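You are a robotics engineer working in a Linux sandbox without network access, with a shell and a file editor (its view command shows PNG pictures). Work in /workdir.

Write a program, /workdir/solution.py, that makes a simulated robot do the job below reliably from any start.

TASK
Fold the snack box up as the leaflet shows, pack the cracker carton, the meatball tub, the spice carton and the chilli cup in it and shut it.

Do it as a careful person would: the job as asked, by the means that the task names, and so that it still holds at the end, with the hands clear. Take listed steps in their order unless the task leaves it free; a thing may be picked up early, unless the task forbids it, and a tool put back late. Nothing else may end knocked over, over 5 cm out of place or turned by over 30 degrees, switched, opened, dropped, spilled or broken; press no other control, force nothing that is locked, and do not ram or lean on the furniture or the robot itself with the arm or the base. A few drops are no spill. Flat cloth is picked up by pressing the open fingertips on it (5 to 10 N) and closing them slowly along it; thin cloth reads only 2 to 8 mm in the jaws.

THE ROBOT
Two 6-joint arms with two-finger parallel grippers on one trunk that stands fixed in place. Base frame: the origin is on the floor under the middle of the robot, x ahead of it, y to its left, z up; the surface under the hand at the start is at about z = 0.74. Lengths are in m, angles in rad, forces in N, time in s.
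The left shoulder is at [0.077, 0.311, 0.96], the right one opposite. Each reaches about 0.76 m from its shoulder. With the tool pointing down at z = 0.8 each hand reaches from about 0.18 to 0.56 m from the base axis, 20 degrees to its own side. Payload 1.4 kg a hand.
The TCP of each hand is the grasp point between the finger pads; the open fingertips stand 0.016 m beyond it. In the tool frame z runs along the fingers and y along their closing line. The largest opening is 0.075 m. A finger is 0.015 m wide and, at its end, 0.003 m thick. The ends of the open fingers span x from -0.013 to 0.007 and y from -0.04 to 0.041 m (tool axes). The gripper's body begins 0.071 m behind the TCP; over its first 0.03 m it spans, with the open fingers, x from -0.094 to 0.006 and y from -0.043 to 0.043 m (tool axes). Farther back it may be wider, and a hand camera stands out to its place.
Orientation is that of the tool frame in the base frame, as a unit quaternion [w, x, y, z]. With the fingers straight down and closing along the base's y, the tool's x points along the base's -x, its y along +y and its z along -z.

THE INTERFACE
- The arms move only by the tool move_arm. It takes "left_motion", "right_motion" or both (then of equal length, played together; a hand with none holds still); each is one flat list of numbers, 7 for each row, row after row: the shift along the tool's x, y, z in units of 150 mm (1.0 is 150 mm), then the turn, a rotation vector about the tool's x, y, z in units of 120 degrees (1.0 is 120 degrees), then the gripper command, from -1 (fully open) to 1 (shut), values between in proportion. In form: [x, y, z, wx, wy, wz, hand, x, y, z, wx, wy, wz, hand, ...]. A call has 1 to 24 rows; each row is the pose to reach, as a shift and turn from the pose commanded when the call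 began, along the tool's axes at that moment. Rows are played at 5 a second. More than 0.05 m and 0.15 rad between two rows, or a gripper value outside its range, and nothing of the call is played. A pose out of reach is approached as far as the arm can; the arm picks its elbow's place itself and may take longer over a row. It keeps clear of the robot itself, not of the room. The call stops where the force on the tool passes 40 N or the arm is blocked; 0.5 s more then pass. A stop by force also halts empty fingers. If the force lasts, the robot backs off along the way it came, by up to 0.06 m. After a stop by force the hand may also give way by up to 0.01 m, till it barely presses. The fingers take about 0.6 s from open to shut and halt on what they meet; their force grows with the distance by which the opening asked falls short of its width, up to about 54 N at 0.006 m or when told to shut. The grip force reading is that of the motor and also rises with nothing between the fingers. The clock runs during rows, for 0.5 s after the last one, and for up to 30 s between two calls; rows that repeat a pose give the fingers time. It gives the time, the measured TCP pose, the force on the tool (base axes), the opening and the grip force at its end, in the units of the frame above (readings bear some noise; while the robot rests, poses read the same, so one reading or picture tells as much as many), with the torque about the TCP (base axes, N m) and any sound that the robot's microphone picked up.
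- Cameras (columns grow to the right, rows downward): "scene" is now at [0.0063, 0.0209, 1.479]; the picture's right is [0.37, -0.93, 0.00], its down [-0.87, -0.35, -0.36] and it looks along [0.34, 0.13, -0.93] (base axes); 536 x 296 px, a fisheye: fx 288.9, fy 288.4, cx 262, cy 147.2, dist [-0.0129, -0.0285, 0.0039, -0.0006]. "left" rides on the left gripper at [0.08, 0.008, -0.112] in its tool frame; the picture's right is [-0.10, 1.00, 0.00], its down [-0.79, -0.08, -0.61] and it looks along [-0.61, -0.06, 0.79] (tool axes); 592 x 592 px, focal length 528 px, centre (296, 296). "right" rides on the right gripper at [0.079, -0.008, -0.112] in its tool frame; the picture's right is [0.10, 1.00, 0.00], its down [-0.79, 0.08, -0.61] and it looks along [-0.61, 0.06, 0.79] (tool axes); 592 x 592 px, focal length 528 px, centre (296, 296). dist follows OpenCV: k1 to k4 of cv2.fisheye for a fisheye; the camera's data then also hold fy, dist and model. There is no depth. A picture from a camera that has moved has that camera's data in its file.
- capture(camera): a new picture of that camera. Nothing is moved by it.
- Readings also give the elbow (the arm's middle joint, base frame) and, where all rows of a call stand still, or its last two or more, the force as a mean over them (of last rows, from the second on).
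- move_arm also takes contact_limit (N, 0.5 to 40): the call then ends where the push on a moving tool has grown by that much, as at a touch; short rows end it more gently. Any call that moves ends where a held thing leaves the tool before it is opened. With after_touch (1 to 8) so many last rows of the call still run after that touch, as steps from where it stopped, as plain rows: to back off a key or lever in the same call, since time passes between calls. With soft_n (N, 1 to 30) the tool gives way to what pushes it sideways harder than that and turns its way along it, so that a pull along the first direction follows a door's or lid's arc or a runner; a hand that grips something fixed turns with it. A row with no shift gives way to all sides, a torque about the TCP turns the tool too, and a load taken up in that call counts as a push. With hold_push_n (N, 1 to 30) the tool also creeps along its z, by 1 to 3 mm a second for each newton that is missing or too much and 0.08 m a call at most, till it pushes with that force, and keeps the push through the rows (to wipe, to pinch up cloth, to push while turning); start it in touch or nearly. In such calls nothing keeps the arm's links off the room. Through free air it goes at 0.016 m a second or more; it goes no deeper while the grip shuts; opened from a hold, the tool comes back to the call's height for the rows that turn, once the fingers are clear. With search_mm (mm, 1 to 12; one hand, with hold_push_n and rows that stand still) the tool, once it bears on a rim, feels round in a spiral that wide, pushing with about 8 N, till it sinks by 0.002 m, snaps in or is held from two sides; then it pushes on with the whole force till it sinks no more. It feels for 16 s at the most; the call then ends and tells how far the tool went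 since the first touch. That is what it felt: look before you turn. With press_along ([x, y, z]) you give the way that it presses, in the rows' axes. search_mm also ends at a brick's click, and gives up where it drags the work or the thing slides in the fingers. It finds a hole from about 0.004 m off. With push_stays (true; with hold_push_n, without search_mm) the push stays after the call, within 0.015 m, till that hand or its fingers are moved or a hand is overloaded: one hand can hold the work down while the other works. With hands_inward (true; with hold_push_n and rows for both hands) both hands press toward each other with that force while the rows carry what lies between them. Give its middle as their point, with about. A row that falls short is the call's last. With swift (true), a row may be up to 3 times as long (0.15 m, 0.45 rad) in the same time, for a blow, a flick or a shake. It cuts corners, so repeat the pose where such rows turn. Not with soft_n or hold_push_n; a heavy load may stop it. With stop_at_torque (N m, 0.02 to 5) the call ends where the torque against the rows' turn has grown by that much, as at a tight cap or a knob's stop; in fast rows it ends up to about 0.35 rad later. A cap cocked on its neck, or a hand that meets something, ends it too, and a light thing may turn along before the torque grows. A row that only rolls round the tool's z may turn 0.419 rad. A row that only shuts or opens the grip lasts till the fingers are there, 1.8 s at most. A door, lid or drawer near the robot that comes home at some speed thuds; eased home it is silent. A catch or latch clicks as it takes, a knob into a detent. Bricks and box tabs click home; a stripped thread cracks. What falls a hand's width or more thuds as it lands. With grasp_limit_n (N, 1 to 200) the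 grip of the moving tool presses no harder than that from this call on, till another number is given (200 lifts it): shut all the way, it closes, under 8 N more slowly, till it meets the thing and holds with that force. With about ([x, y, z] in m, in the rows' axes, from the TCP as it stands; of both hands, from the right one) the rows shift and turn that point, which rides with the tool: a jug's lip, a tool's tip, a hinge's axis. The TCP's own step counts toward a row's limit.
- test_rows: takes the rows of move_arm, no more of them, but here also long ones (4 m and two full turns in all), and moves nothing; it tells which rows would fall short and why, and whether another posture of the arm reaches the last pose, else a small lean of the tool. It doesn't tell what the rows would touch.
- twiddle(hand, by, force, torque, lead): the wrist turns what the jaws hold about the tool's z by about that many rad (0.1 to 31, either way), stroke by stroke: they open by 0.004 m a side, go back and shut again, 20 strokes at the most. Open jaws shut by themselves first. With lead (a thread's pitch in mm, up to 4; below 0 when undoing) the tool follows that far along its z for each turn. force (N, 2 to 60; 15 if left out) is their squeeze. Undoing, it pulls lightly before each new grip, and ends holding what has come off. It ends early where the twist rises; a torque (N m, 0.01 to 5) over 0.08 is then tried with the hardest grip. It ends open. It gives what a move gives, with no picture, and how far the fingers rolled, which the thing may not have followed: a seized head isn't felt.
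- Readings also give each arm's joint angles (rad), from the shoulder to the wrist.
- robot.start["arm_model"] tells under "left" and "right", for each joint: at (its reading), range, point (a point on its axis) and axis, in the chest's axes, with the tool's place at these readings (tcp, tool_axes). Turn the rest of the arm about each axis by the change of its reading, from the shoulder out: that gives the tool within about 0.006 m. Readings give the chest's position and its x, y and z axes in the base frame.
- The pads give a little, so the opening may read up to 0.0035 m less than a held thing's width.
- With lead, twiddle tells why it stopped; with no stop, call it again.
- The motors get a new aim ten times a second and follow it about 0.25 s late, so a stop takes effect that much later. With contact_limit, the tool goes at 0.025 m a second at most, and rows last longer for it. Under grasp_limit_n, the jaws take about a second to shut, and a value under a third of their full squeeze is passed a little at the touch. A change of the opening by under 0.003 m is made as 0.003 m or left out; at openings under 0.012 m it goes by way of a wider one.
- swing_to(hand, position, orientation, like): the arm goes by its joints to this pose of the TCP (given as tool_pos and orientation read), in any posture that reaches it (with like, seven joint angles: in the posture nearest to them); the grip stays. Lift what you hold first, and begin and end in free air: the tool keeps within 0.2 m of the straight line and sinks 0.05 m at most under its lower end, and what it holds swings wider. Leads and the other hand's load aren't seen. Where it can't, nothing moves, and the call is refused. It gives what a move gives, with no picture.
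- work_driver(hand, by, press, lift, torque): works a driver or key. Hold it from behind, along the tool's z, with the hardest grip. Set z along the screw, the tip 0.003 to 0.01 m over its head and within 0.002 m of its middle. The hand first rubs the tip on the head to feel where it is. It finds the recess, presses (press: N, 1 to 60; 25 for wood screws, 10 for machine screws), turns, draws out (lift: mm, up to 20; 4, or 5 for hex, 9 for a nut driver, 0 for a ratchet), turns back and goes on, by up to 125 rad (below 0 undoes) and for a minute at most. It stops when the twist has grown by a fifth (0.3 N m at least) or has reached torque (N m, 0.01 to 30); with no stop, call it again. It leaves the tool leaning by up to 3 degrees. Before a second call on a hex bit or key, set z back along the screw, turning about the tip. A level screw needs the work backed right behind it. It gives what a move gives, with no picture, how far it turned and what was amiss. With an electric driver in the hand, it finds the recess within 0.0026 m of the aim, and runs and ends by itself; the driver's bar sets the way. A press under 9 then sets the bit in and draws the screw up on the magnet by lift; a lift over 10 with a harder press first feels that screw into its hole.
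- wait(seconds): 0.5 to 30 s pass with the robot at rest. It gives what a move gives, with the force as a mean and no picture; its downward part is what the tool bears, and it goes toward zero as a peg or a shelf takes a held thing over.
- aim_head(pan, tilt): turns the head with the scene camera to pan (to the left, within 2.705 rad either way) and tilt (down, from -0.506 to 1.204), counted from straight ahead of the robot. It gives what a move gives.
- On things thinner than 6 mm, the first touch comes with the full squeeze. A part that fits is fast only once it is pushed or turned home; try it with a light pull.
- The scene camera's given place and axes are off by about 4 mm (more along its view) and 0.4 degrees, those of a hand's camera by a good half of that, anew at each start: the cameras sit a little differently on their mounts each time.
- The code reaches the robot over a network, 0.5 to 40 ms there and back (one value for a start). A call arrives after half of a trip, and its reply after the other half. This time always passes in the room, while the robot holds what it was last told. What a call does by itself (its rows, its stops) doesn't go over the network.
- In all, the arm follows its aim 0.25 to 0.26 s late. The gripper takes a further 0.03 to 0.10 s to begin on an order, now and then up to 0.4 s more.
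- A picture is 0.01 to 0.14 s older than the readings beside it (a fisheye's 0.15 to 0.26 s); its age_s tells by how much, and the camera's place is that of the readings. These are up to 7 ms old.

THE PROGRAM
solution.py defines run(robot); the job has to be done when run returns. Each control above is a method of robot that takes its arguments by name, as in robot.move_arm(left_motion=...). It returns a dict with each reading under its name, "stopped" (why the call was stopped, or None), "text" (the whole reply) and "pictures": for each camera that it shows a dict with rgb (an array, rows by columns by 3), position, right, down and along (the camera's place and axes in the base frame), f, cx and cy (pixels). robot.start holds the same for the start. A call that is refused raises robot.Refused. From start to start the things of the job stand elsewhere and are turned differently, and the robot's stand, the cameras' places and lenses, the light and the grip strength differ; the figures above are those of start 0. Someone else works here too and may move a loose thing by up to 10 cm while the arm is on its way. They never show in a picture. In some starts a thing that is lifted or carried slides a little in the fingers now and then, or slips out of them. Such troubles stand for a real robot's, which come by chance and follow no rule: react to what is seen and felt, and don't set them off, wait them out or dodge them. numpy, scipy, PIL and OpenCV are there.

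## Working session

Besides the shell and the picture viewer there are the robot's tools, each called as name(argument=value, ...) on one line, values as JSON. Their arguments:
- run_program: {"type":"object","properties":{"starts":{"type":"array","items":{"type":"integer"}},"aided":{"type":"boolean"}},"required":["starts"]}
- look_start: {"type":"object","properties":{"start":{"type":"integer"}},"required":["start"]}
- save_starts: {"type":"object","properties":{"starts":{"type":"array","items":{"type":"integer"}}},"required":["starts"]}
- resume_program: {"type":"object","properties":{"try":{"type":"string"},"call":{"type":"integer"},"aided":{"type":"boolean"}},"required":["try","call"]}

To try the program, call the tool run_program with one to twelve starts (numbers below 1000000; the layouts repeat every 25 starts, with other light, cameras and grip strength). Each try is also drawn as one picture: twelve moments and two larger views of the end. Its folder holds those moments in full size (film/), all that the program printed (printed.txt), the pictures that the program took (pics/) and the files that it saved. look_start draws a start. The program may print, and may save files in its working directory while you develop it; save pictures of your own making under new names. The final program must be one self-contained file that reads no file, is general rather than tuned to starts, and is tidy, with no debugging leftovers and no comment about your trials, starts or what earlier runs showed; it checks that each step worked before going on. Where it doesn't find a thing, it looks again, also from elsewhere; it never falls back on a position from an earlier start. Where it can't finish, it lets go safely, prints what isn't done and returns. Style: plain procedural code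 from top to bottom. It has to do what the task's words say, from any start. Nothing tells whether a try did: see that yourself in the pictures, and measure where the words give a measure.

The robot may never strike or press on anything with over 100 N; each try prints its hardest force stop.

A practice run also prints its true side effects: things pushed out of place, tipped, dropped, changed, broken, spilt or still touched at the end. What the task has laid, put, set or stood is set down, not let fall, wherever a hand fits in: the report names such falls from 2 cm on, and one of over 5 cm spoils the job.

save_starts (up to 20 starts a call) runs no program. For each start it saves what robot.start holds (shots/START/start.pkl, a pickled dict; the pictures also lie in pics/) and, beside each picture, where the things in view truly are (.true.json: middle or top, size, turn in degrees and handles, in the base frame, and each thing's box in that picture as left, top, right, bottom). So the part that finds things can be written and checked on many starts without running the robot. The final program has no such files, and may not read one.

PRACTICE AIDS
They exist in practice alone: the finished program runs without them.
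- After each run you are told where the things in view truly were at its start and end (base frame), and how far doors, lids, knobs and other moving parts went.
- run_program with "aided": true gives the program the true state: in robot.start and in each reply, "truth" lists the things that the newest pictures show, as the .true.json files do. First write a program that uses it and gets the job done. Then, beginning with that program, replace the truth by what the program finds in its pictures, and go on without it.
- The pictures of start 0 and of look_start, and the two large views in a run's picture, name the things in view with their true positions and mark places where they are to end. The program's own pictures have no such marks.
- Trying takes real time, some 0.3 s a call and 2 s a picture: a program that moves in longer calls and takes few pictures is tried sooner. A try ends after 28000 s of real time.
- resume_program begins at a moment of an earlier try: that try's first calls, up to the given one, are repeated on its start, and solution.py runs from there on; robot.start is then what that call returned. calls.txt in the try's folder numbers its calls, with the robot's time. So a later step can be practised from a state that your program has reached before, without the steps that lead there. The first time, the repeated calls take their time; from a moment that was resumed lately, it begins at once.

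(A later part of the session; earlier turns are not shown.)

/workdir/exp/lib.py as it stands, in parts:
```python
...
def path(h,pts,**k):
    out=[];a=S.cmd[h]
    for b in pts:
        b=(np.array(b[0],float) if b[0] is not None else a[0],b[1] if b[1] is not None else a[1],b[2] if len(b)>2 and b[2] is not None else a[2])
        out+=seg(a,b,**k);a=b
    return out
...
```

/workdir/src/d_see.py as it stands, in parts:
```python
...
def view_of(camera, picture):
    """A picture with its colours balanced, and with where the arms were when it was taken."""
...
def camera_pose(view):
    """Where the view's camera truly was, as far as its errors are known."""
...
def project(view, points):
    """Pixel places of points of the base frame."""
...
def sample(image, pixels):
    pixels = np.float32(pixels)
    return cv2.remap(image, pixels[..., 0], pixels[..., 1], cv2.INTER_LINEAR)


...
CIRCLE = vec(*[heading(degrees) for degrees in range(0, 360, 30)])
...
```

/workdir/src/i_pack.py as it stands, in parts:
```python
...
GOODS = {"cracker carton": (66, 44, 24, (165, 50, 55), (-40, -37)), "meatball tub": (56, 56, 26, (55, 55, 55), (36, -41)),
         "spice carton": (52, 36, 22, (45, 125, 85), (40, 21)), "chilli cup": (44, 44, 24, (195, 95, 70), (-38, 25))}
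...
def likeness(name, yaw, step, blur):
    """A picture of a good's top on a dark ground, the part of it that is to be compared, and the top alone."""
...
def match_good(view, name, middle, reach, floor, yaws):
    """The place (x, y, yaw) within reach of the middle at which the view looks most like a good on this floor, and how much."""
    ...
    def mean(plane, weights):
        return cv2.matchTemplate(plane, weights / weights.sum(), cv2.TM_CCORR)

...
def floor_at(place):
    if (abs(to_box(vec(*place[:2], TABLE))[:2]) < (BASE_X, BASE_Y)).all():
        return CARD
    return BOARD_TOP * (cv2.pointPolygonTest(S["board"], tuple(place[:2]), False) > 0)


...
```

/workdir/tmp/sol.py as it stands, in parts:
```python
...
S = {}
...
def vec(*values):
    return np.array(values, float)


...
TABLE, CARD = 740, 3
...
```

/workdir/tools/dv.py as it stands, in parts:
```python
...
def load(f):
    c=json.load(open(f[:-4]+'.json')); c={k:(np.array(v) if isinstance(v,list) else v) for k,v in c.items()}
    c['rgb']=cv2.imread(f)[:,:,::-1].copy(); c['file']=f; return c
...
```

```bash
cd /workdir && sed -n 1,135p src/d_see.py; grep -n "BOARD_TOP\|^CARD\|^TABLE\|^BASE_X\|CIRCLE =" src/*.py | head -20; sed -n '/^def board_points/,/^def /p;/^def find_board/,/^def /p' src/f_survey.py
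```

```text
# ------------------------------------------------------------------ cameras


def picture_pose(picture):
    axes = Rotation.from_matrix(np.c_[picture["right"], picture["down"], picture["along"]]).as_matrix()
    return 1000 * vec(*picture["position"]), axes


def view_of(camera, picture):
    """A picture with its colours balanced, and with where the arms were when it was taken."""
    rgb = cv2.GaussianBlur(picture["rgb"].astype(np.float32), (0, 0), 0.6 if camera == "scene" else 0.8)
    coarse = cv2.blur(rgb, (7, 7))[::7, ::7].reshape(-1, 3) + 1
    cast = np.log(coarse[coarse[:, 1] > 40] / coarse[coarse[:, 1] > 40, 1:2])
    warmth = cast[:, 0] - cast[:, 2]
    rgb /= np.exp(np.median(cast[warmth < np.percentile(warmth, 5) + 0.15], axis=0)).astype(np.float32)
    place, axes = picture_pose(picture)
    slope = np.hypot(*np.gradient(np.log(rgb[..., 0] + 15)))
    busy = cv2.GaussianBlur(slope, (0, 0), 0.8 if camera == "scene" else 2) - cv2.GaussianBlur(slope, (0, 0), 8)
    view = {"camera": camera, "lens": picture, "rgb": rgb, "warm": rgb[..., 0] - rgb[..., 2], "busy": busy,
            "pose": (place, axes), "nudge": np.zeros(6)}
    if camera in HANDS:
        offset, turn = S["mount"][camera]
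        view["q"] = joints_at(camera, place - axes @ turn.T @ offset, axes @ turn.T)
    view["clear"] = clear_of_robot(view, rgb.shape[:2])
    return view


def snap(camera):
    return view_of(camera, call("capture", camera=camera)["pictures"][camera])


def camera_pose(view):
    """Where the view's camera truly was, as far as its errors are known."""
    if view["camera"] in HANDS:
        tcp, tool = true_pose(view["camera"], view["q"])
        offset, turn = S["mount"][view["camera"]]
        place, axes = tcp + tool @ offset, tool @ turn
    else:
        place, axes = view["pose"]
    slip = S["errors"][view["camera"]][18:24] + view["nudge"]
    return place + axes @ slip[:3], axes @ spin(slip[3:])


def project(view, points):
    """Pixel places of points of the base frame."""
    (place, axes), lens = camera_pose(view), view["lens"]
    ray = (points - place) @ axes
    flat = ray[..., :2] / np.maximum(ray[..., 2:], 1)
    if "dist" in lens:
        angle = np.arctan(np.linalg.norm(flat, axis=-1, keepdims=True))
        flat = unit(flat) * angle * np.polyval([*lens["dist"][::-1], 1], angle**2)
    return flat * [lens["f"], lens.get("fy", lens["f"])] + [lens["cx"] - 0.5, lens["cy"] - 0.5]


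def sample(image, pixels):
    pixels = np.float32(pixels)
    return cv2.remap(image, pixels[..., 0], pixels[..., 1], cv2.INTER_LINEAR)


def clear_of_robot(view, size):
    """The picture's pixels that show neither an arm nor the trunk's plate."""
    (place, axes), f = camera_pose(view), view["lens"]["f"]
    clear = np.ones(size, np.uint8)
    parts = [(strip, np.ones(len(strip))) for strip in PLATE]
    for hand in HANDS:
        own = hand == view["camera"]
        middles, radii = arm_balls(hand, view["q"] if own else read_joints(hand), OPEN if own else read_width(hand), true=True)
        clear[int(0.78 * size[0]):] *= not own
        parts += [(middles[group], radii[group]) for group in BALL_GROUPS]
    for middles, radii in parts:
        seen = (middles - place) @ axes[:, 2] > radii + 10
        rims = middles[seen, None] + radii[seen, None, None] * (CIRCLE @ axes.T)
        if seen.any():
            cv2.fillConvexPoly(clear, cv2.convexHull(np.int32(project(view, rims).reshape(-1, 2).clip(-5000, 5000))), 0)
    return cv2.erode(clear, np.ones((int(f / 50),) * 2), borderValue=0)


def top_view(view, image, height=0):
    """The image as it lies on a level plane at this height over the table; rows go with x and columns with y."""
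    return sample(image, project(view, TOP_GRID + (TABLE + height) * Z))


CIRCLE = vec(*[heading(degrees) for degrees in range(0, 360, 30)])
PLATE = [vec(*[[x, y + side, 859] for x in range(-40, 161, 20) for side in (-58, 58)]) for y in range(-406, 407, 116)]
TOP_STEP = 3
TOP_GRID = np.moveaxis(np.mgrid[0:960:TOP_STEP, -840:660:TOP_STEP, 0:1], 0, -1)[:, :, 0].astype(float)


# ------------------------------------------------------------------ seeing the box

SLOTS = [[(s * 32, 72), (s * 68.6, 72), (s * 68.6, 76.5), (s * 32, 76.5)][::s] for s in (1, -1)]
MAP_ORIGIN = vec(-150, -335)
LEEWAY = (0.6, 0.0015)


def blank_map():
    """The flat blank in half millimetres: each panel's number, or -1."""
    chart = np.full((1060, 600), -1, np.int8)
    for number, outline in [*enumerate(panel[3] for panel in PANELS.values()), *[(-1, slot) for slot in SLOTS]]:
        cv2.fillPoly(chart, [np.int32(32 * (vec(*outline) - MAP_ORIGIN))], number, shift=4)
    return chart


def panel_at(points):
    column, row = np.moveaxis(np.int32(np.clip(2 * (points[..., :2] - MAP_ORIGIN) + 0.5, 0, [599, 1059])), -1, 0)
    return BLANK[row, column]


def rim_points():
    """Points along the panels' outlines: their panel, place, outward direction and whether the edge is a cut one."""
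    rows = []
    for number, outline in [*enumerate(panel[3] for panel in PANELS.values()), *[(0, slot) for slot in SLOTS]]:
        for a, b in zip(vec(*outline), np.roll(outline, -1, 0)):
            length, (x, y) = np.linalg.norm(b - a), unit(b - a)
            for t in np.linspace(2, length - 2, int(length / 4)) * (length >= 8):
                rows.append([number, *(a + t * vec(x, y)), 0, -y, x, 0])
    numbers, places, outward = np.int32(rows)[:, 0], vec(*rows)[:, 1:4], vec(*rows)[:, 4:]
    return numbers, places, outward, panel_at(places + outward) < 0


BLANK = blank_map()
RIM_PANEL, RIM, RIM_OUT, RIM_CUT = rim_points()


def placed_panels():
    """Turns and shifts that take the flat blank's points into the base frame, by panel number."""
    turns, shifts = zip(*panel_frames(S["angles"]).values())
    return rot(Z, S["box"][2]) @ np.array(turns), from_box(shifts)


def placed(panels, numbers, points):
    return np.einsum("nij,nj->ni", panels[0][numbers], points) + panels[1][numbers]

src/b_box.py:5:BASE_X, BASE_Y = 91.5, 81.5
src/b_box.py:8:TABLE, CARD = 740, 3
src/d_see.py:85:CIRCLE = vec(*[heading(degrees) for degrees in range(0, 360, 30)])
src/f_survey.py:6:BOARD_TOP = 9
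src/f_survey.py:47:    yellow = top_view(view, np.uint8(board_mask(view)), BOARD_TOP)
src/i_pack.py:64:    return BOARD_TOP * (cv2.pointPolygonTest(S["board"], tuple(place[:2]), False) > 0)
src/i_pack.py:82:            S["goods"][name] = match_good(view, name, *WORKTOP, BOARD_TOP, range(0, 360, 10))[0]
src/i_pack.py:145:    target, things = from_box([*slot, 0]), [S["things"]["leaflet"], board_points(BOARD_TOP + 3)]
def find_board(view):
    """The outline of the yellow board that the goods stand on."""
    yellow = top_view(view, np.uint8(board_mask(view)), BOARD_TOP)
    _, labels, sizes, _ = cv2.connectedComponentsWithStats(cv2.morphologyEx(yellow, cv2.MORPH_OPEN, np.ones((2, 2))))
    if len(sizes) < 2:
        raise Trouble("the goods' board is not in view")
    return cv2.boxPoints(cv2.minAreaRect(np.float32(TOP_GRID[labels == 1 + sizes[1:, 4].argmax(), :2])))


def board_points(height):
def board_points(height):
    a, b, c, d = np.c_[S["board"], [TABLE + height] * 4]
    return np.linspace(np.linspace(a, b, 25), np.linspace(d, c, 25), 25).reshape(-1, 3)


def survey():
```

```bash
cd /workdir && cat src/g_hold.py; sed -n '/^def box_in_place/,/^def /p' src/*.py; grep -B3 -A3 "out of reach" runs/127_start1011/log.txt | cut -c1-220; grep -B6 -A6 "bip" runs/127_start1018/log.txt | cut -c1-220
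```

```text
# ------------------------------------------------------------------ holding and shifting the box

OUTER, INNER = 1, -1


def box_in_place():
    """Whether the head still sees the box's edges, both those along and those across, where it saw them last."""
    view, (nudge, shown) = snap("scene"), S["seen"]
    view["nudge"] = nudge
    match_card(view, 6)
    along_x = abs(np.einsum("nij,nj->ni", placed_panels()[0][RIM_PANEL], np.cross(RIM_OUT, Z)) @ heading(S["box"][2])) > 0.7
    counts = (support([view], shown & way, False) for way in (along_x, ~along_x))
    return all(found > 0.55 * expected - 4 for found, expected in counts)


def arrive(hand, goal):
    """Come through free air to an aim by the box, and see that the box is still where it was."""
    if abs(read_width(hand) - goal["width"]) > 4:
        set_jaws(hand, goal["width"])
    swing(hand, goal, rest=2)
    if not box_in_place():
        raise Trouble("the box is not where it was")


def press(hand, spot, axes, down, inward=0.0):
    """Come down on a spot of the box lightly with the fingertips, then bear on it, down and away from the front."""
    goal, force = at(spot, axes), rot(Z, S["box"][2]) @ vec(0, -inward, -down)
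    arrive(hand, moved(goal, 45 * Z))
    move(hand, [moved(goal, 15 * Z)])
    move(hand, [moved(goal, -3 * Z), moved(goal, -3 * Z, force=force)], step=5)
    move(hand, [dict(goal, tip=read_tip(hand), force=force)])
    if np.linalg.norm(read_tip(hand) - goal["tip"]) > 20:
        raise Trouble("the " + hand + " hand slipped off the box")


def ease(hand, goal):
    """Zero where an aim leaves the arm enough room to its limits and the trunk, else less."""
    return min(0, spare(hand, goal) - 0.15, (trunk_room(hand, joints_for(hand, goal), goal["width"]) - 20) / 200)


def reaching(spot, toward, by, roll=0):
    """The left tool's axes for a spot of the box, leant by so much, or otherwise where its reach or the trunk needs it."""
    leans = [lean(toward, angle, roll) for angle in (*range(by, 50, 3), *range(by, -21, -3))]
    return max(leans, key=lambda axes: ease("left", at(spot, axes)))


def hold_front():
    """The left hand holds the box down by its flat front wall."""
    press("left", (0, 95, 2), reaching((0, 95, 2), 115, 32), 14)


def hold_wall_top():
    """The left hand holds the box down by the top of its rolled front wall."""
    press("left", (0, 75.5, 53), tilted(-12, 35), 12, 2.5)


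def hold_under_lid():
    """The same with the hand laid back, out of the lid's way."""
    press("left", (10, 74, 53), tilted(-12, 50), 16, 2.5)


def hold_wall():
    """The left hand grips the rolled front wall and bears down on it."""
    goal = at((5, 78, 28), tilted(-28, 0), 35)
    arrive("left", moved(goal, 60 * Z))
    move("left", [goal, dict(goal, width=15)])
    move("left", [dict(goal, width=9, squeeze=9)], rest=3, grasp_limit_n=25)
    move("left", [dict(goal, width=9, squeeze=9, force=-8 * Z)])


def let_go(hand):
    """Take the load off a hand where it stands, open what it grips and draw it back."""
    goal, width = S["aim"][hand], read_width(hand)
    here = aim(read_tip(hand), goal["axes"], width)
    if goal["force"].any():
        move(hand, [dict(here, width=goal["width"], squeeze=goal["squeeze"])], step=15)
    if goal["squeeze"] or (width > 1 and S["reply"][hand + "_grasp_force"] > 3):
        here = dict(here, width=min(OPEN, width + 20))
        move(hand, [here], rest=2)
    move(hand, [moved(backed(here, 3), 3 * Z), moved(backed(here, 25), 25 * Z)], step=15)


def with_box(place):
    """The way along which the right hand goes with the box to a new place; the box is then taken to be there."""
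    first, goal, way = S["box"], S["aim"]["right"], []
    held = dict(goal, tip=to_box(goal["tip"]), axes=rot(Z, -first[2]) @ goal["axes"])
    for S["box"] in np.linspace(first, place, 3 + int(np.linalg.norm((place - first) * [1, 1, 4]) / 10)):
        way.append(at(**held))
    return {"right": way}


def hooked(ear, tip, tilt, width, which, down=0.0, squeeze=0):
    """An aim for the outer or inner fingertip at a back ear. ear: its end of the box and which way round the hand is."""
    s, flip = ear
    return at(tip, lean(0, -s * tilt, 90 - 90 * flip), width, s * flip * which, (0, 0, -down), squeeze)


def beside_ear(ear, out, z, down=0):
    return hooked(ear, (ear[0] * out, -104, z), -4, 66, OUTER, down)


def catch_ear(ear, hold=None):
    """One fingertip feels for the flat back ear's outer edge, the other slides into the slit beside it. Tells where that is."""
    s, finger = ear[0], ear[0] * ear[1]
    arrive("right", beside_ear(ear, 145, 60))
    if hold:
        hold()
    move("right", [beside_ear(ear, 145, 22)], rest=2, grasp_limit_n=7.5)
    move("right", [beside_ear(ear, 145, 1), beside_ear(ear, 145, 0, 3)], step=4)
    floor, feeling = to_box(read_tip("right", finger))[2], rot(Z, S["box"][2]) @ vec(-s * (2 if hold else 1), 0, -2)
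    work({"right": [dict(beside_ear(ear, 138, floor), force=feeling)]}, firm=3, close=3)
    outer = vec(*to_box(read_tip("right", finger))[:2], floor)
    closing = zip(np.r_[np.arange(66, 42, -2.5), 43.5, 43.5, 43.5], [-3.5, -2.7, -1.9, -1, 0] + [1] * 8, [2, 5, 9] + [12] * 10)
    play({"right": [hooked(ear, outer, -4, 66, OUTER, 3, 66)]
          + [hooked(ear, outer + [-s * width, 0, 2], tilt, width, INNER, down, width) for width, tilt, down in closing]})
    inner = vec(*to_box(read_tip("right", finger))[:2], floor) - 43 * s * X
    for _ in range(4):
        if read_width("right") > 41:
            move("right", [hooked(ear, inner, 1, 43, INNER, 9, 43)], step=4, rest=2, grasp_limit_n=22)
        if read_width("right") < 43.5:
            break
    if not 41 < read_width("right") < 44:
        raise Trouble("the fingertips did not catch the back ear")
    inner = vec(*to_box(read_tip("right", -finger))[:2], floor + 1)
    move("right", [hooked(ear, inner, 6, 43, INNER, 12, 43)], turn=3)
    return inner


def slide(ear, place):
    """Draw the blank over the table by a flat back ear."""
    move("right", [hooked(ear, catch_ear(ear) + 2 * Z, 6, 43, INNER, 0, 43)], rest=1)
    play(with_box(place))
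    inner = to_box(read_tip("right", -ear[0] * ear[1]))
    move("right", [hooked(ear, inner, 6, 55, INNER)], rest=2)
    move("right", [backed(S["aim"]["right"], 50)], step=10)


def side_grip(end, y=0, leaning=0, height=25):
    s = ENDS[end]
    return end + " side", (s * (90.5 + height), y), 90 + s * (90 + leaning), -s


def take(grip, force, room=45, opening=30, hold=None):
    """Pinch a panel with the right hand; first the left one takes hold of the box, if it is to."""
    arrive("right", backed(pinching(grip, width=opening), room))
    if hold:
        hold()
    move("right", [pinching(grip, width=opening)], step=20)
    for _ in range(3):
        move("right", [pinching(grip)], rest=3, grasp_limit_n=force)
        if read_width("right") < 4:
            return
    raise Trouble("the jaws did not close on the " + grip[0])


def carry(grip, place):
    """Move the box by an upright side."""
    take(grip, 30)
    play(with_box(place))
    let_go("right")


def handles():
    """The ways to move the box: the step, what it takes hold of, the aims at which it does so and lets go, and its drawback."""
    for end, s in ENDS.items():
        side = S["angles"][end + " side"]
        if side > 60:
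            for leaning in (0, 30, -30):
                grip = side_grip(end, 10, leaning, 30)
                yield carry, grip, pinching(grip, width=30), pinching(grip, width=22), abs(leaning) / 300
        elif side < 10 and S["angles"][end + " back ear"] < 10:
            for ear in ((s, 1), (s, -1)):
                yield slide, ear, beside_ear(ear, 145, 0), hooked(ear, (95 * s, -104, 3), 6, 43, INNER), 0.02


def shift_box(place):
    """Move the box to this place by what is the easiest to reach."""
    first, options = S["box"], []

    def comfort(goal):
        card, (middles, radii) = card_points(), arm_balls("right", joints_for("right", goal), goal["width"], true=True)
        things = KDTree(np.vstack([*S["things"].values(), card[card[:, 2] > TABLE + 60]]))
        return min(ease("right", goal), ((things.query(middles)[0] - radii).min() - 25) / 100)

    S["box"] = place
    leaving = [comfort(goal) for _, _, _, goal, _ in handles()]
    S["box"] = first
    for (step, handle, goal, _, drawback), later in zip(handles(), leaving):
        on_table = 0 if step is carry else (goal["tip"][0] - S["edge"] - 15) / 100
        options.append((min(comfort(goal), later, on_table) - drawback, step, handle))
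    if not options:
        raise Trouble("there is nothing to move the box by")
    _, step, handle = max(options, key=lambda option: option[0])
    step(handle, place)
def box_in_place():
    """Whether the head still sees the box's edges, both those along and those across, where it saw them last."""
    view, (nudge, shown) = snap("scene"), S["seen"]
    view["nudge"] = nudge
    match_card(view, 6)
    along_x = abs(np.einsum("nij,nj->ni", placed_panels()[0][RIM_PANEL], np.cross(RIM_OUT, Z)) @ heading(S["box"][2])) > 0.7
    counts = (support([view], shown & way, False) for way in (along_x, ~along_x))
    return all(found > 0.55 * expected - 4 for found, expected in counts)


def arrive(hand, goal):
893 sight chi 0.87 z3 t0 err [-0.  -2.1  0. ] in box [-37.2  24.2]
893 t=2016 packed chilli cup
# 893 shift_box [ 354. -168.    3.] 
  >> 896 shut_box:164>bring_to:53>shift_box:196>carry:160>take:147>arrive:22>swing:111 right hand out of reach, approached as far as the arm can: row 3 (row 3: the arm would meet the other arm; sho
Trying again: the right arm stopped: out of reach

  >> 899 shut_box:164>bring_to:53>free_hands:28>let_go:82 left hand out of reach, approached as far as the arm can: row 2 (row 2: the arm would meet the other arm; shor
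While letting go: the left arm stopped: out of reach
913 t=2065 Sf=90 Sn=90 Eff=90 Efn=90 FW=90 WT=84 IW=96 Ebf=92 Ebn=92 BW=27 L=38 Wf=91 Wn=91 LF=57 box 372 -164 y3 z0 t0 | off [ 0.8 -0.7  0.7] {'Wf': -3} 36s
# 913 shift_box [ 338. -171.    3.] 933 t=2119 Sf=90 Sn=90 Eff=90 Efn=90 FW=90 WT=84 IW=96 Ebf=92 Ebn=92 BW=27 L=38 Wf=91 Wn=91 LF=57 box 342 -173 y3 z0 t0 | off [ 0.5 -1.   0.1] {'L': -3, 'LF': 12} 34s
# 933 shut_lid 1003 t=2213 Sf=90 Sn=90 Eff=90 Efn=90 FW=89 WT=87 IW=92 Ebf=90 Ebn=89 BW=88 L=95 Wf=90 Wn=90 LF=85 box 340 -170 y3 z0 t0 | off [ 0.6 -0.7  0.2] {'WT': -6, 'IW': 6, 'LF': 6, 'Wn': 3} 33s
771 sight cra 0.65 z9 t0 err [ 3.  -2.2 -0.8] 
774 sight cra 0.81 z9 t0 err [ 2.2 -4.6 -0.8] 
785 sight cra 0.86 z3 t0 err [-0.3 -3.3 -0.3] in box [-39.9 -34.6]
785 t=1733 packed cracker carton
787 sight mea 0.76 z9 t0 err [ 1.8  0.  -0. ] 
790 sight mea 0.80 z9 t0 err [ 6.6 -1.6 -0. ] 
  bip [(10, 85)] [ 2.6 13.4  3.9] Trying again: the box is not where it was
813 t=1800 Sf=91 Sn=90 Eff=90 Efn=90 FW=89 WT=84 IW=95 Ebf=91 Ebn=92 BW=31 L=38 Wf=90 Wn=93 LF=56 box 374 -177 y-1 z0 t0 | off [ 1.6 -2.4 -0.5] {'IW': 3, 'LF': 4, 'Wn': 4} 30s
816 sight mea 0.77 z9 t0 err [ 1.  -1.8 -0. ] 
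819 sight mea 0.67 z9 t0 err [ 2.6 -0.2 -0. ] 
831 sight mea 0.80 z3 t0 err [ 1.5 -0.2 -0. ] in box [ 36.7 -37. ]
831 t=1840 packed meatball tub
833 sight spi 0.72 z9 t0 err [ 4.4 -0.2 -0.8] 
```

```bash
cd /workdir && python3 - <<'E'
import pickle,numpy as np
np.set_printoptions(precision=0,suppress=True,linewidth=200)
L=pickle.load(open('runs/127_start1018/log.pkl','rb'))
for e in L:
    if 783<=e['n']<=800 or 818<=e['n']<=826:
        b=e['truth']['snack box']; t=e['truth']['meatball tub']
        print(e['n'],e['name'][:5],e['where'].split('>')[-1][:16],1000*np.array(e.get('left_tool_pos',[0])),'box',1000*np.array(b['centre'][:2]),b['yaw'],'tub',1000*np.array(t['centre']),np.array(e.get('left_wrist_force',[0])),e.get('left_joint angles'))
E
sed -n '/^def look(/,/^def /p' src/*.py; sed -n '/^def fit_box(/,/^def /p' src/*.py | head -40
```

```text
783 move_ set_jaws:316 [ 325. -212.  841.] box [ 375. -163.] -177.0 tub [698.  64. 762.] [-1.  4. -2.] [1.07, 1.084, 0.0, 0.763, 0.831, 1.388, -0.41]
784 move_ swing:111 [ 313. -146.  912.] box [ 375. -163.] -177.0 tub [698.  64. 762.] [ 2. -4.  2.] [1.141, 0.799, 0.0, 1.004, 0.986, 1.676, -0.668]
785 captu snap:31 [0] box [ 375. -163.] -177.0 tub [698.  64. 762.] [0] None
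786 move_ swing:111 [625.  66. 857.] box [ 375. -163.] -177.0 tub [698.  64. 762.] [-1.  2.  1.] [0.586, 1.049, 0.0, 1.035, 0.429, 2.077, -1.333]
787 captu snap:31 [0] box [ 375. -163.] -177.0 tub [698.  64. 762.] [0] None
788 move_ set_jaws:316 [626.  63. 862.] box [ 375. -163.] -177.0 tub [698.  64. 762.] [-1.  0. -3.] [0.59, 1.045, 0.0, 1.026, 0.431, 2.077, -1.333]
789 move_ swing:111 [653.  74. 833.] box [ 375. -163.] -177.0 tub [698.  64. 762.] [ 5. -2. -2.] [0.358, 0.998, 0.0, 1.134, 0.148, 1.543, -0.023]
790 captu snap:31 [0] box [ 375. -163.] -177.0 tub [698.  64. 762.] [0] None
791 move_ transfer:185 [686.  61. 787.] box [ 375. -163.] -177.0 tub [698.  64. 762.] [-10.   3.   3.] [0.363, 1.265, 0.0, 0.798, 0.215, 1.553, -0.023]
792 move_ transfer:187 [691.  60. 798.] box [ 375. -163.] -177.0 tub [698.  64. 762.] [ 1. -1.  0.] [0.358, 1.26, 0.0, 0.782, 0.213, 1.543, -0.023]
793 move_ transfer:191 [436. -57. 838.] box [ 375. -163.] -177.0 tub [449. -46. 803.] [-2.  3. -1.] [0.784, 0.581, 0.0, 1.873, -0.162, 1.672, 0.108]
794 move_ transfer:191 [ 396. -210.  849.] box [ 374. -177.] 179.0 tub [ 413. -198.  811.] [-2.  6.  0.] [1.014, 0.876, 0.0, 1.299, 0.112, 1.696, 0.134]
795 captu snap:31 [0] box [ 374. -177.] 179.0 tub [ 413. -198.  811.] [0] None
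796 move_ transfer:198 [594.  95. 829.] box [ 374. -177.] 179.0 tub [603.  99. 796.] [-8.  2.  1.] [0.361, 0.766, 0.0, 1.593, -0.077, 1.546, -0.023]
797 move_ transfer:198 [686.  62. 829.] box [ 374. -177.] 179.0 tub [683.  70. 777.] [-14.   5.   0.] [0.358, 1.196, 0.0, 0.768, 0.311, 1.545, -0.024]
798 move_ set_down:168 [684.  61. 796.] box [ 374. -177.] 179.0 tub [692.  67. 762.] [ 0. -0.  1.] [0.361, 1.241, 0.0, 0.808, 0.232, 1.548, -0.019]
799 move_ set_down:169 [690.  60. 795.] box [ 374. -177.] 179.0 tub [698.  65. 762.] [-6.  2.  4.] [0.36, 1.255, 0.0, 0.799, 0.199, 1.546, -0.021]
800 move_ set_down:171 [688.  61. 788.] box [ 374. -177.] 179.0 tub [698.  65. 762.] [-11.   3.   0.] [0.36, 1.288, 0.0, 0.744, 0.255, 1.548, -0.026]
818 move_ swing:111 [654.  72. 836.] box [ 374. -177.] 179.0 tub [698.  65. 762.] [-5.  3.  1.] [0.363, 0.993, 0.0, 1.136, 0.143, 1.548, -0.021]
819 captu snap:31 [0] box [ 374. -177.] 179.0 tub [698.  65. 762.] [0] None
820 move_ transfer:185 [687.  60. 791.] box [ 374. -177.] 179.0 tub [698.  65. 762.] [ 8. -4.  1.] [0.361, 1.258, 0.0, 0.798, 0.215, 1.545, -0.023]
821 move_ transfer:187 [688.  61. 788.] box [ 374. -177.] 179.0 tub [697.  64. 762.] [-8.  2.  1.] [0.36, 1.267, 0.0, 0.794, 0.204, 1.545, -0.026]
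822 move_ transfer:191 [436. -56. 837.] box [ 374. -177.] 179.0 tub [450. -47. 811.] [-5.  6.  1.] [0.778, 0.579, 0.0, 1.88, -0.169, 1.655, 0.087]
823 move_ transfer:191 [ 393. -228.  849.] box [ 374. -177.] 179.0 tub [ 411. -218.  819.] [-4.  6.  0.] [1.021, 0.925, 0.0, 1.21, 0.147, 1.637, 0.084]
824 captu snap:31 [0] box [ 374. -177.] 179.0 tub [ 411. -218.  819.] [0] None
825 move_ set_down:168 [ 392. -228.  796.] box [ 374. -177.] 179.0 tub [ 411. -217.  767.] [0. 1. 4.] [1.025, 1.019, 0.0, 1.246, 0.021, 1.648, 0.08]
826 move_ set_down:169 [ 392. -228.  794.] box [ 374. -177.] 179.0 tub [ 410. -217.  766.] [-2.  4. 10.] [1.023, 1.025, 0.0, 1.246, 0.017, 1.644, 0.082]
def look(doubtful=(), before=None):
    """Measure where the box stands and how it is folded; before holds the angles that it had before the last step."""
    folds = [S["angles"]] + [before] * bool(doubtful)
    if is_rolled() and "inner wall" in doubtful:
        folds.append({**S["angles"], "front wall": 50, **curled(100)})
    others = lid_folds() * ("lid" not in steady(doubtful))
    for hands in (("right", "left"), ("left", "right", "left"), ("right", "left", "right", "left")):
        view = find_box(folds, others)
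        if not S["calibrated"] or measure([view], doubtful, hands):
            remember(view)
            return
    raise Trouble("the pictures do not show how the box stands")


# ------------------------------------------------------------------ the surroundings

LEAFLET = vec(193, 420, 265)  # how far it leans back, its width and its height
BOARD_TOP = 9
PLATE_HIDES = 195  # the x up to which the trunk's plate hides the table from the head


def brightness(view):
def fit_box(views, doubtful):
    """Fit the box's place and angles to the views. Tells whether they bear the result out."""
    adjust(views, place_knobs(), (20, 12, 6), steady(doubtful))
    for name in CREASES:
        found, expected = support(views, rims_of(family(name) if name in ("front wall", "lid") else [name]))
        if name in ROLLED:
            if name == "front wall" and not S["seated"] and (set(ROLLED) & set(doubtful) or found < 0.6 * (expected - 4)):
                loose = [(wall, 0) for wall in range(0, 64, 4)] + [(wall, curl) for wall in (45, 52) for curl in range(6, 124, 6)]
                choose(views, [ROLLED] + [{"front wall": wall, **curled(curl)} for wall, curl in loose], 150)
        elif name in doubtful:
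            scan(views, name, 40)
        elif found < 0.7 * (expected - 4) and not is_locked(name):
            scan(views, name, 6)
    adjust(views, place_knobs() + angle_knobs(doubtful), (8, 6, 4, 3))
    found, expected = support(views)
    edges = [support(views, rims_of(family(name)) & RIM_CUT, False) for name in set(doubtful) - set(steady(doubtful))]
    return found > max(8, 0.6 * expected) and (is_shut() or all(seen > max(8, 0.48 * wanted) for seen, wanted in edges))


def measure(views, doubtful, hands):
```

```bash
cd /workdir && cat > tools/goodviews.py <<'E'
"collect the hand's views of the goods with the truth -> tmp/goodviews.pkl"
import sys,os; os.environ['DRY']='1'; sys.path[:0]=['/workdir/exp2']
import dev,json
from dev import *
out=[]
for d in sorted(sum([glob.glob('/workdir/runs/%s_*'%r) for r in sys.argv[1:]],[])):
    if not os.path.exists(d+'/marks.pkl'): continue
    L=pickle.load(open(d+'/log.pkl','rb')); M=pickle.load(open(d+'/marks.pkl','rb'))
    caps=[e for e in L if e['name']=='capture']
    fs=sorted(glob.glob(d+'/pics/*.png'),key=lambda f:int(os.path.basename(f).split('_')[0]))
    if len(fs)<len(caps): print('skip',d); continue
    fs=fs[len(fs)-len(caps):]
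    if any(e['args']['camera'] not in f for e,f in zip(caps,fs)): print('mismatch',d); continue
    for e,f in zip(caps,fs):
        if e['args']['camera']=='left' and ('locate' in e['where'] or 'transfer' in e['where']):
            s=M[max(k for k in M if k<=e['n'])][0]; r=[x for x in L if x['n']<e['n'] and 'left_tool_pos' in x][-1]
            r={k:v for k,v in r.items() if k.startswith(('left_','right_'))}
            out.append((d.split('/')[-1],e['n'],f,{k:s[k] for k in('errors','mount','box','board','angles','lens','gauge') if k in s},r,{n:e['truth'][n] for n in GOODS if n in e['truth']},'transfer' in e['where']))
print(len(out)); pickle.dump(out,open('/workdir/tmp/goodviews.pkl','wb'))
E
python3 tools/goodviews.py 106 108 109 110 111 127; cat runs/127_start1015/pics/879_left.json | head -c 600; nproc
```

```text
818
{"position": [0.2548, -0.1355, 0.9305], "right": [0.0965, 0.8872, -0.4513], "down": [0.7899, 0.2076, 0.5771], "along": [0.6056, -0.4122, -0.6807], "f": 528.4, "cx": 296.0, "cy": 296.0, "age_s": 0.02}2
```

```bash
cd /workdir && cat > tools/goodeval.py <<'E'
import sys,os; os.environ['DRY']='1'; os.environ['OMP_NUM_THREADS']='1'; sys.path[:0]=['/workdir/exp2']
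import dev,json
from dev import *
cv2.setNumThreads(1)
V=pickle.load(open('/workdir/tmp/goodviews.pkl','rb'))
def load(v):
    run,n,f,s,r,T,tr=v; S.update(copy.deepcopy(s)); S['reply']=r
    p=json.load(open(f[:-3]+'json')); p['rgb']=cv2.imread(f)[...,::-1].copy()
    return view_of('left',p)
def parts(view,name,place,floor):
    top = vec(*place[:2], TABLE + floor + GOODS[name][2])
    blur = max(1.15, 0.9 * np.linalg.norm(top - camera_pose(view)[0]) / view["lens"]["f"]); step=0.8
    colours, compared, alone = likeness(name, place[2], step, blur); count=len(alone)//2
    pixels = project(view, top + step * np.moveaxis(np.mgrid[-count:count + 1, -count:count + 1, :1], 0, -1)[:, :, 0])
    image=sample(view['rgb'],pixels)
    return image,colours,[np.average(image[...,i],weights=alone) for i in range(3)],[np.average(colours[...,i],weights=alone) for i in range(3)]
if __name__=='__main__':
    ims=[]
    for v in V:
        if v[0]=='127_start1015' and 841<=v[1]<=856:
            view=load(v)
            for name in GOODS:
                t=v[5][name]; p=vec(1000*t['centre'][0],1000*t['centre'][1],t['yaw'])
                q,s=match_good(view,name,p,12,CARD,p[2]+np.arange(-3,4,1.5)); im,co,a,b=parts(view,name,q,CARD)
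                print(v[1],name[:3],'%.2f'%s,q-p,np.round(a),np.round(b),'tint %.2f'%np.ptp(np.log(np.array(a)/b)))
E
python3 tools/goodeval.py
```

```text
841 cra 0.73 [2.4 3.2 0. ] [140.  86.  78.] [177. 104. 103.] tint 0.09
841 mea 0.85 [ 2.4  2.4 -3. ] [151. 146. 133.] [170. 166. 158.] tint 0.06
841 spi 0.83 [2.4 2.4 0. ] [115. 146. 116.] [103. 151. 122.] tint 0.17
841 chi 0.79 [ 1.6  2.4 -3. ] [208. 194. 184.] [198. 174. 160.] tint 0.08
843 cra 0.56 [ 1.6  2.4 -1.5] [155. 111. 106.] [177. 104. 103.] tint 0.19
843 mea 0.81 [ 0.8  2.4 -3. ] [160. 155. 144.] [170. 166. 158.] tint 0.04
843 spi -0.39 [  2.4 -20.   -3. ] [ 98. 107.  90.] [103. 151. 122.] tint 0.30
843 chi 0.56 [ 0.8  1.6 -3. ] [137. 119. 103.] [198. 174. 160.] tint 0.07
845 cra 0.22 [-0.8  3.2  0. ] [183. 146. 146.] [177. 104. 103.] tint 0.32
845 mea 0.84 [-1.6  0.8 -3. ] [161. 156. 145.] [170. 166. 158.] tint 0.03
845 spi 0.84 [-0.8  0.8  0. ] [110. 139. 111.] [103. 151. 122.] tint 0.16
845 chi 0.33 [-0.8  0.8 -3. ] [197. 186. 181.] [198. 174. 160.] tint 0.12
850 cra 0.29 [-0.8  3.2  0. ] [182. 143. 143.] [177. 104. 103.] tint 0.31
850 mea 0.81 [-0.8  1.6 -3. ] [162. 158. 149.] [170. 166. 158.] tint 0.01
850 spi 0.85 [-0.8  1.6  0. ] [116. 149. 121.] [103. 151. 122.] tint 0.13
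850 chi 0.14 [18.4 -8.8 -3. ] [151. 135. 122.] [198. 174. 160.] tint 0.02
852 cra 0.38 [0.8 3.2 0. ] [183. 139. 136.] [177. 104. 103.] tint 0.26
852 mea 0.80 [ 0.8  2.4 -3. ] [168. 163. 153.] [170. 166. 158.] tint 0.02
852 spi 0.80 [0.8 2.4 0. ] [123. 154. 126.] [103. 151. 122.] tint 0.16
852 chi 0.28 [ 0.8  2.4 -3. ] [202. 191. 187.] [198. 174. 160.] tint 0.13
854 cra 0.44 [1.6 3.2 0. ] [172. 128. 124.] [177. 104. 103.] tint 0.24
854 mea 0.83 [ 1.6  3.2 -3. ] [159. 155. 145.] [170. 166. 158.] tint 0.02
854 spi 0.77 [1.6 3.2 0. ] [120. 149. 122.] [103. 151. 122.] tint 0.16
854 chi 0.78 [ 1.6  2.4 -3. ] [217. 203. 195.] [198. 174. 160.] tint 0.10
856 cra 0.24 [-1.6  2.4 -1.5] [168. 134. 132.] [177. 104. 103.] tint 0.31
856 mea 0.79 [-2.4  1.6 -3. ] [147. 143. 134.] [170. 166. 158.] tint 0.02
856 spi 0.82 [-1.6  1.6  0. ] [108. 137. 110.] [103. 151. 122.] tint 0.15
856 chi 0.77 [-1.6  1.6 -3. ] [204. 190. 183.] [198. 174. 160.] tint 0.10
```

```bash
cd /workdir && cat > tools/goodeval2.py <<'E'
import sys; sys.path[:0]=['/workdir/tools']
from goodeval import *
import multiprocessing as mp
_lk=dev.likeness; VEIL=[0]
def lk(name,yaw,step,blur):
    c,m,a=_lk(name,yaw,step,blur)
    if VEIL[0]:
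        k=len(a); 
        inside=cv2.dilate(a,np.ones((3,3)))
        c=c+VEIL[0]*cv2.GaussianBlur(inside,(0,0),blur/step)[...,None]
    return c,m,a
dev.likeness=lk
def job(v):
    view=load(v); out=[]
    for name,t in v[5].items():
        p=vec(1000*t['centre'][0],1000*t['centre'][1],t['yaw']); top=vec(*p[:2],1000*t['foot_top_z'][1])
        pix=project(view,top+CIRCLE*GOODS[name][0]/2); cam=camera_pose(view)[0]; d=np.linalg.norm(top-cam)
        vis=(sample(view['clear'],pix[None])>0).mean()
        if t['tilt']>5: continue
        fl=floor_at(p); row=[v[0],v[1],name[:3],vis,d,(cam[2]-top[2])/d]
        if vis==1 and d<330:
            for VEIL[0] in (0,45,90):
                q,s=dev.match_good(view,name,p,8,fl,p[2]+np.arange(-3,4,3)); row+=[s,np.linalg.norm((q-p+S.get('gauge',0)*0)[:2])]
            out.append(('t',row))
        elif vis==0 and v[1]%3==0:
            place,axes=camera_pose(view); ray=axes@vec(0,-0.2,1); c=place+ray*(770-place[2])/ray[2]
            if np.linalg.norm(c[:2]-p[:2])>170:
                for VEIL[0] in (0,45,90):
                    q,s=dev.match_good(view,name,c,70,floor_at(c),range(0,360,20)); row+=[s,0]
                out.append(('f',row))
    return out
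if __name__=='__main__':
    R=sum(mp.Pool(2).map(job,V,8),[]); pickle.dump(R,open('/workdir/tmp/ge.pkl','wb'))
    for kind in 'tf':
        for nm in('cra','mea','spi','chi'):
            A=np.array([r[3:] for k,r in R if k==kind and r[2]==nm and (kind=='f' or r[5]>0.75)])
            pc=(0,1,3,10,50) if kind=='t' else (50,90,99,100)
            print(kind,nm,len(A),*[np.round(100*np.percentile(x,pc)) for x in (A[:,3],A[:,5],A[:,7],A[:,3::2].max(1))])
E
time python3 tools/goodeval2.py
```

```text
t cra 231 [ 5.  9. 15. 25. 79.] [16. 23. 46. 63. 77.] [16. 24. 38. 45. 65.] [17. 30. 62. 75. 85.]
t mea 199 [63. 65. 69. 76. 83.] [77. 78. 81. 86. 89.] [83. 85. 86. 88. 90.] [83. 85. 86. 88. 90.]
t spi 214 [36. 41. 47. 61. 83.] [67. 70. 76. 80. 85.] [56. 63. 67. 70. 76.] [70. 74. 79. 82. 86.]
t chi 227 [23. 69. 75. 79. 85.] [29. 77. 83. 85. 90.] [32. 78. 84. 86. 90.] [32. 78. 84. 86. 90.]
f cra 114 [ 6. 17. 30. 31.] [19. 27. 35. 39.] [24. 31. 35. 40.] [24. 32. 35. 40.]
f mea 139 [21. 24. 28. 29.] [26. 29. 33. 34.] [29. 32. 37. 38.] [29. 32. 37. 38.]
f spi 69 [14. 23. 26. 26.] [26. 35. 38. 40.] [34. 43. 47. 48.] [34. 43. 47. 48.]
f chi 49 [22. 27. 28. 29.] [27. 33. 34. 35.] [31. 36. 38. 38.] [31. 36. 38. 38.]
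real	2m26.850s
user	4m38.500s
sys	0m4.227s
```

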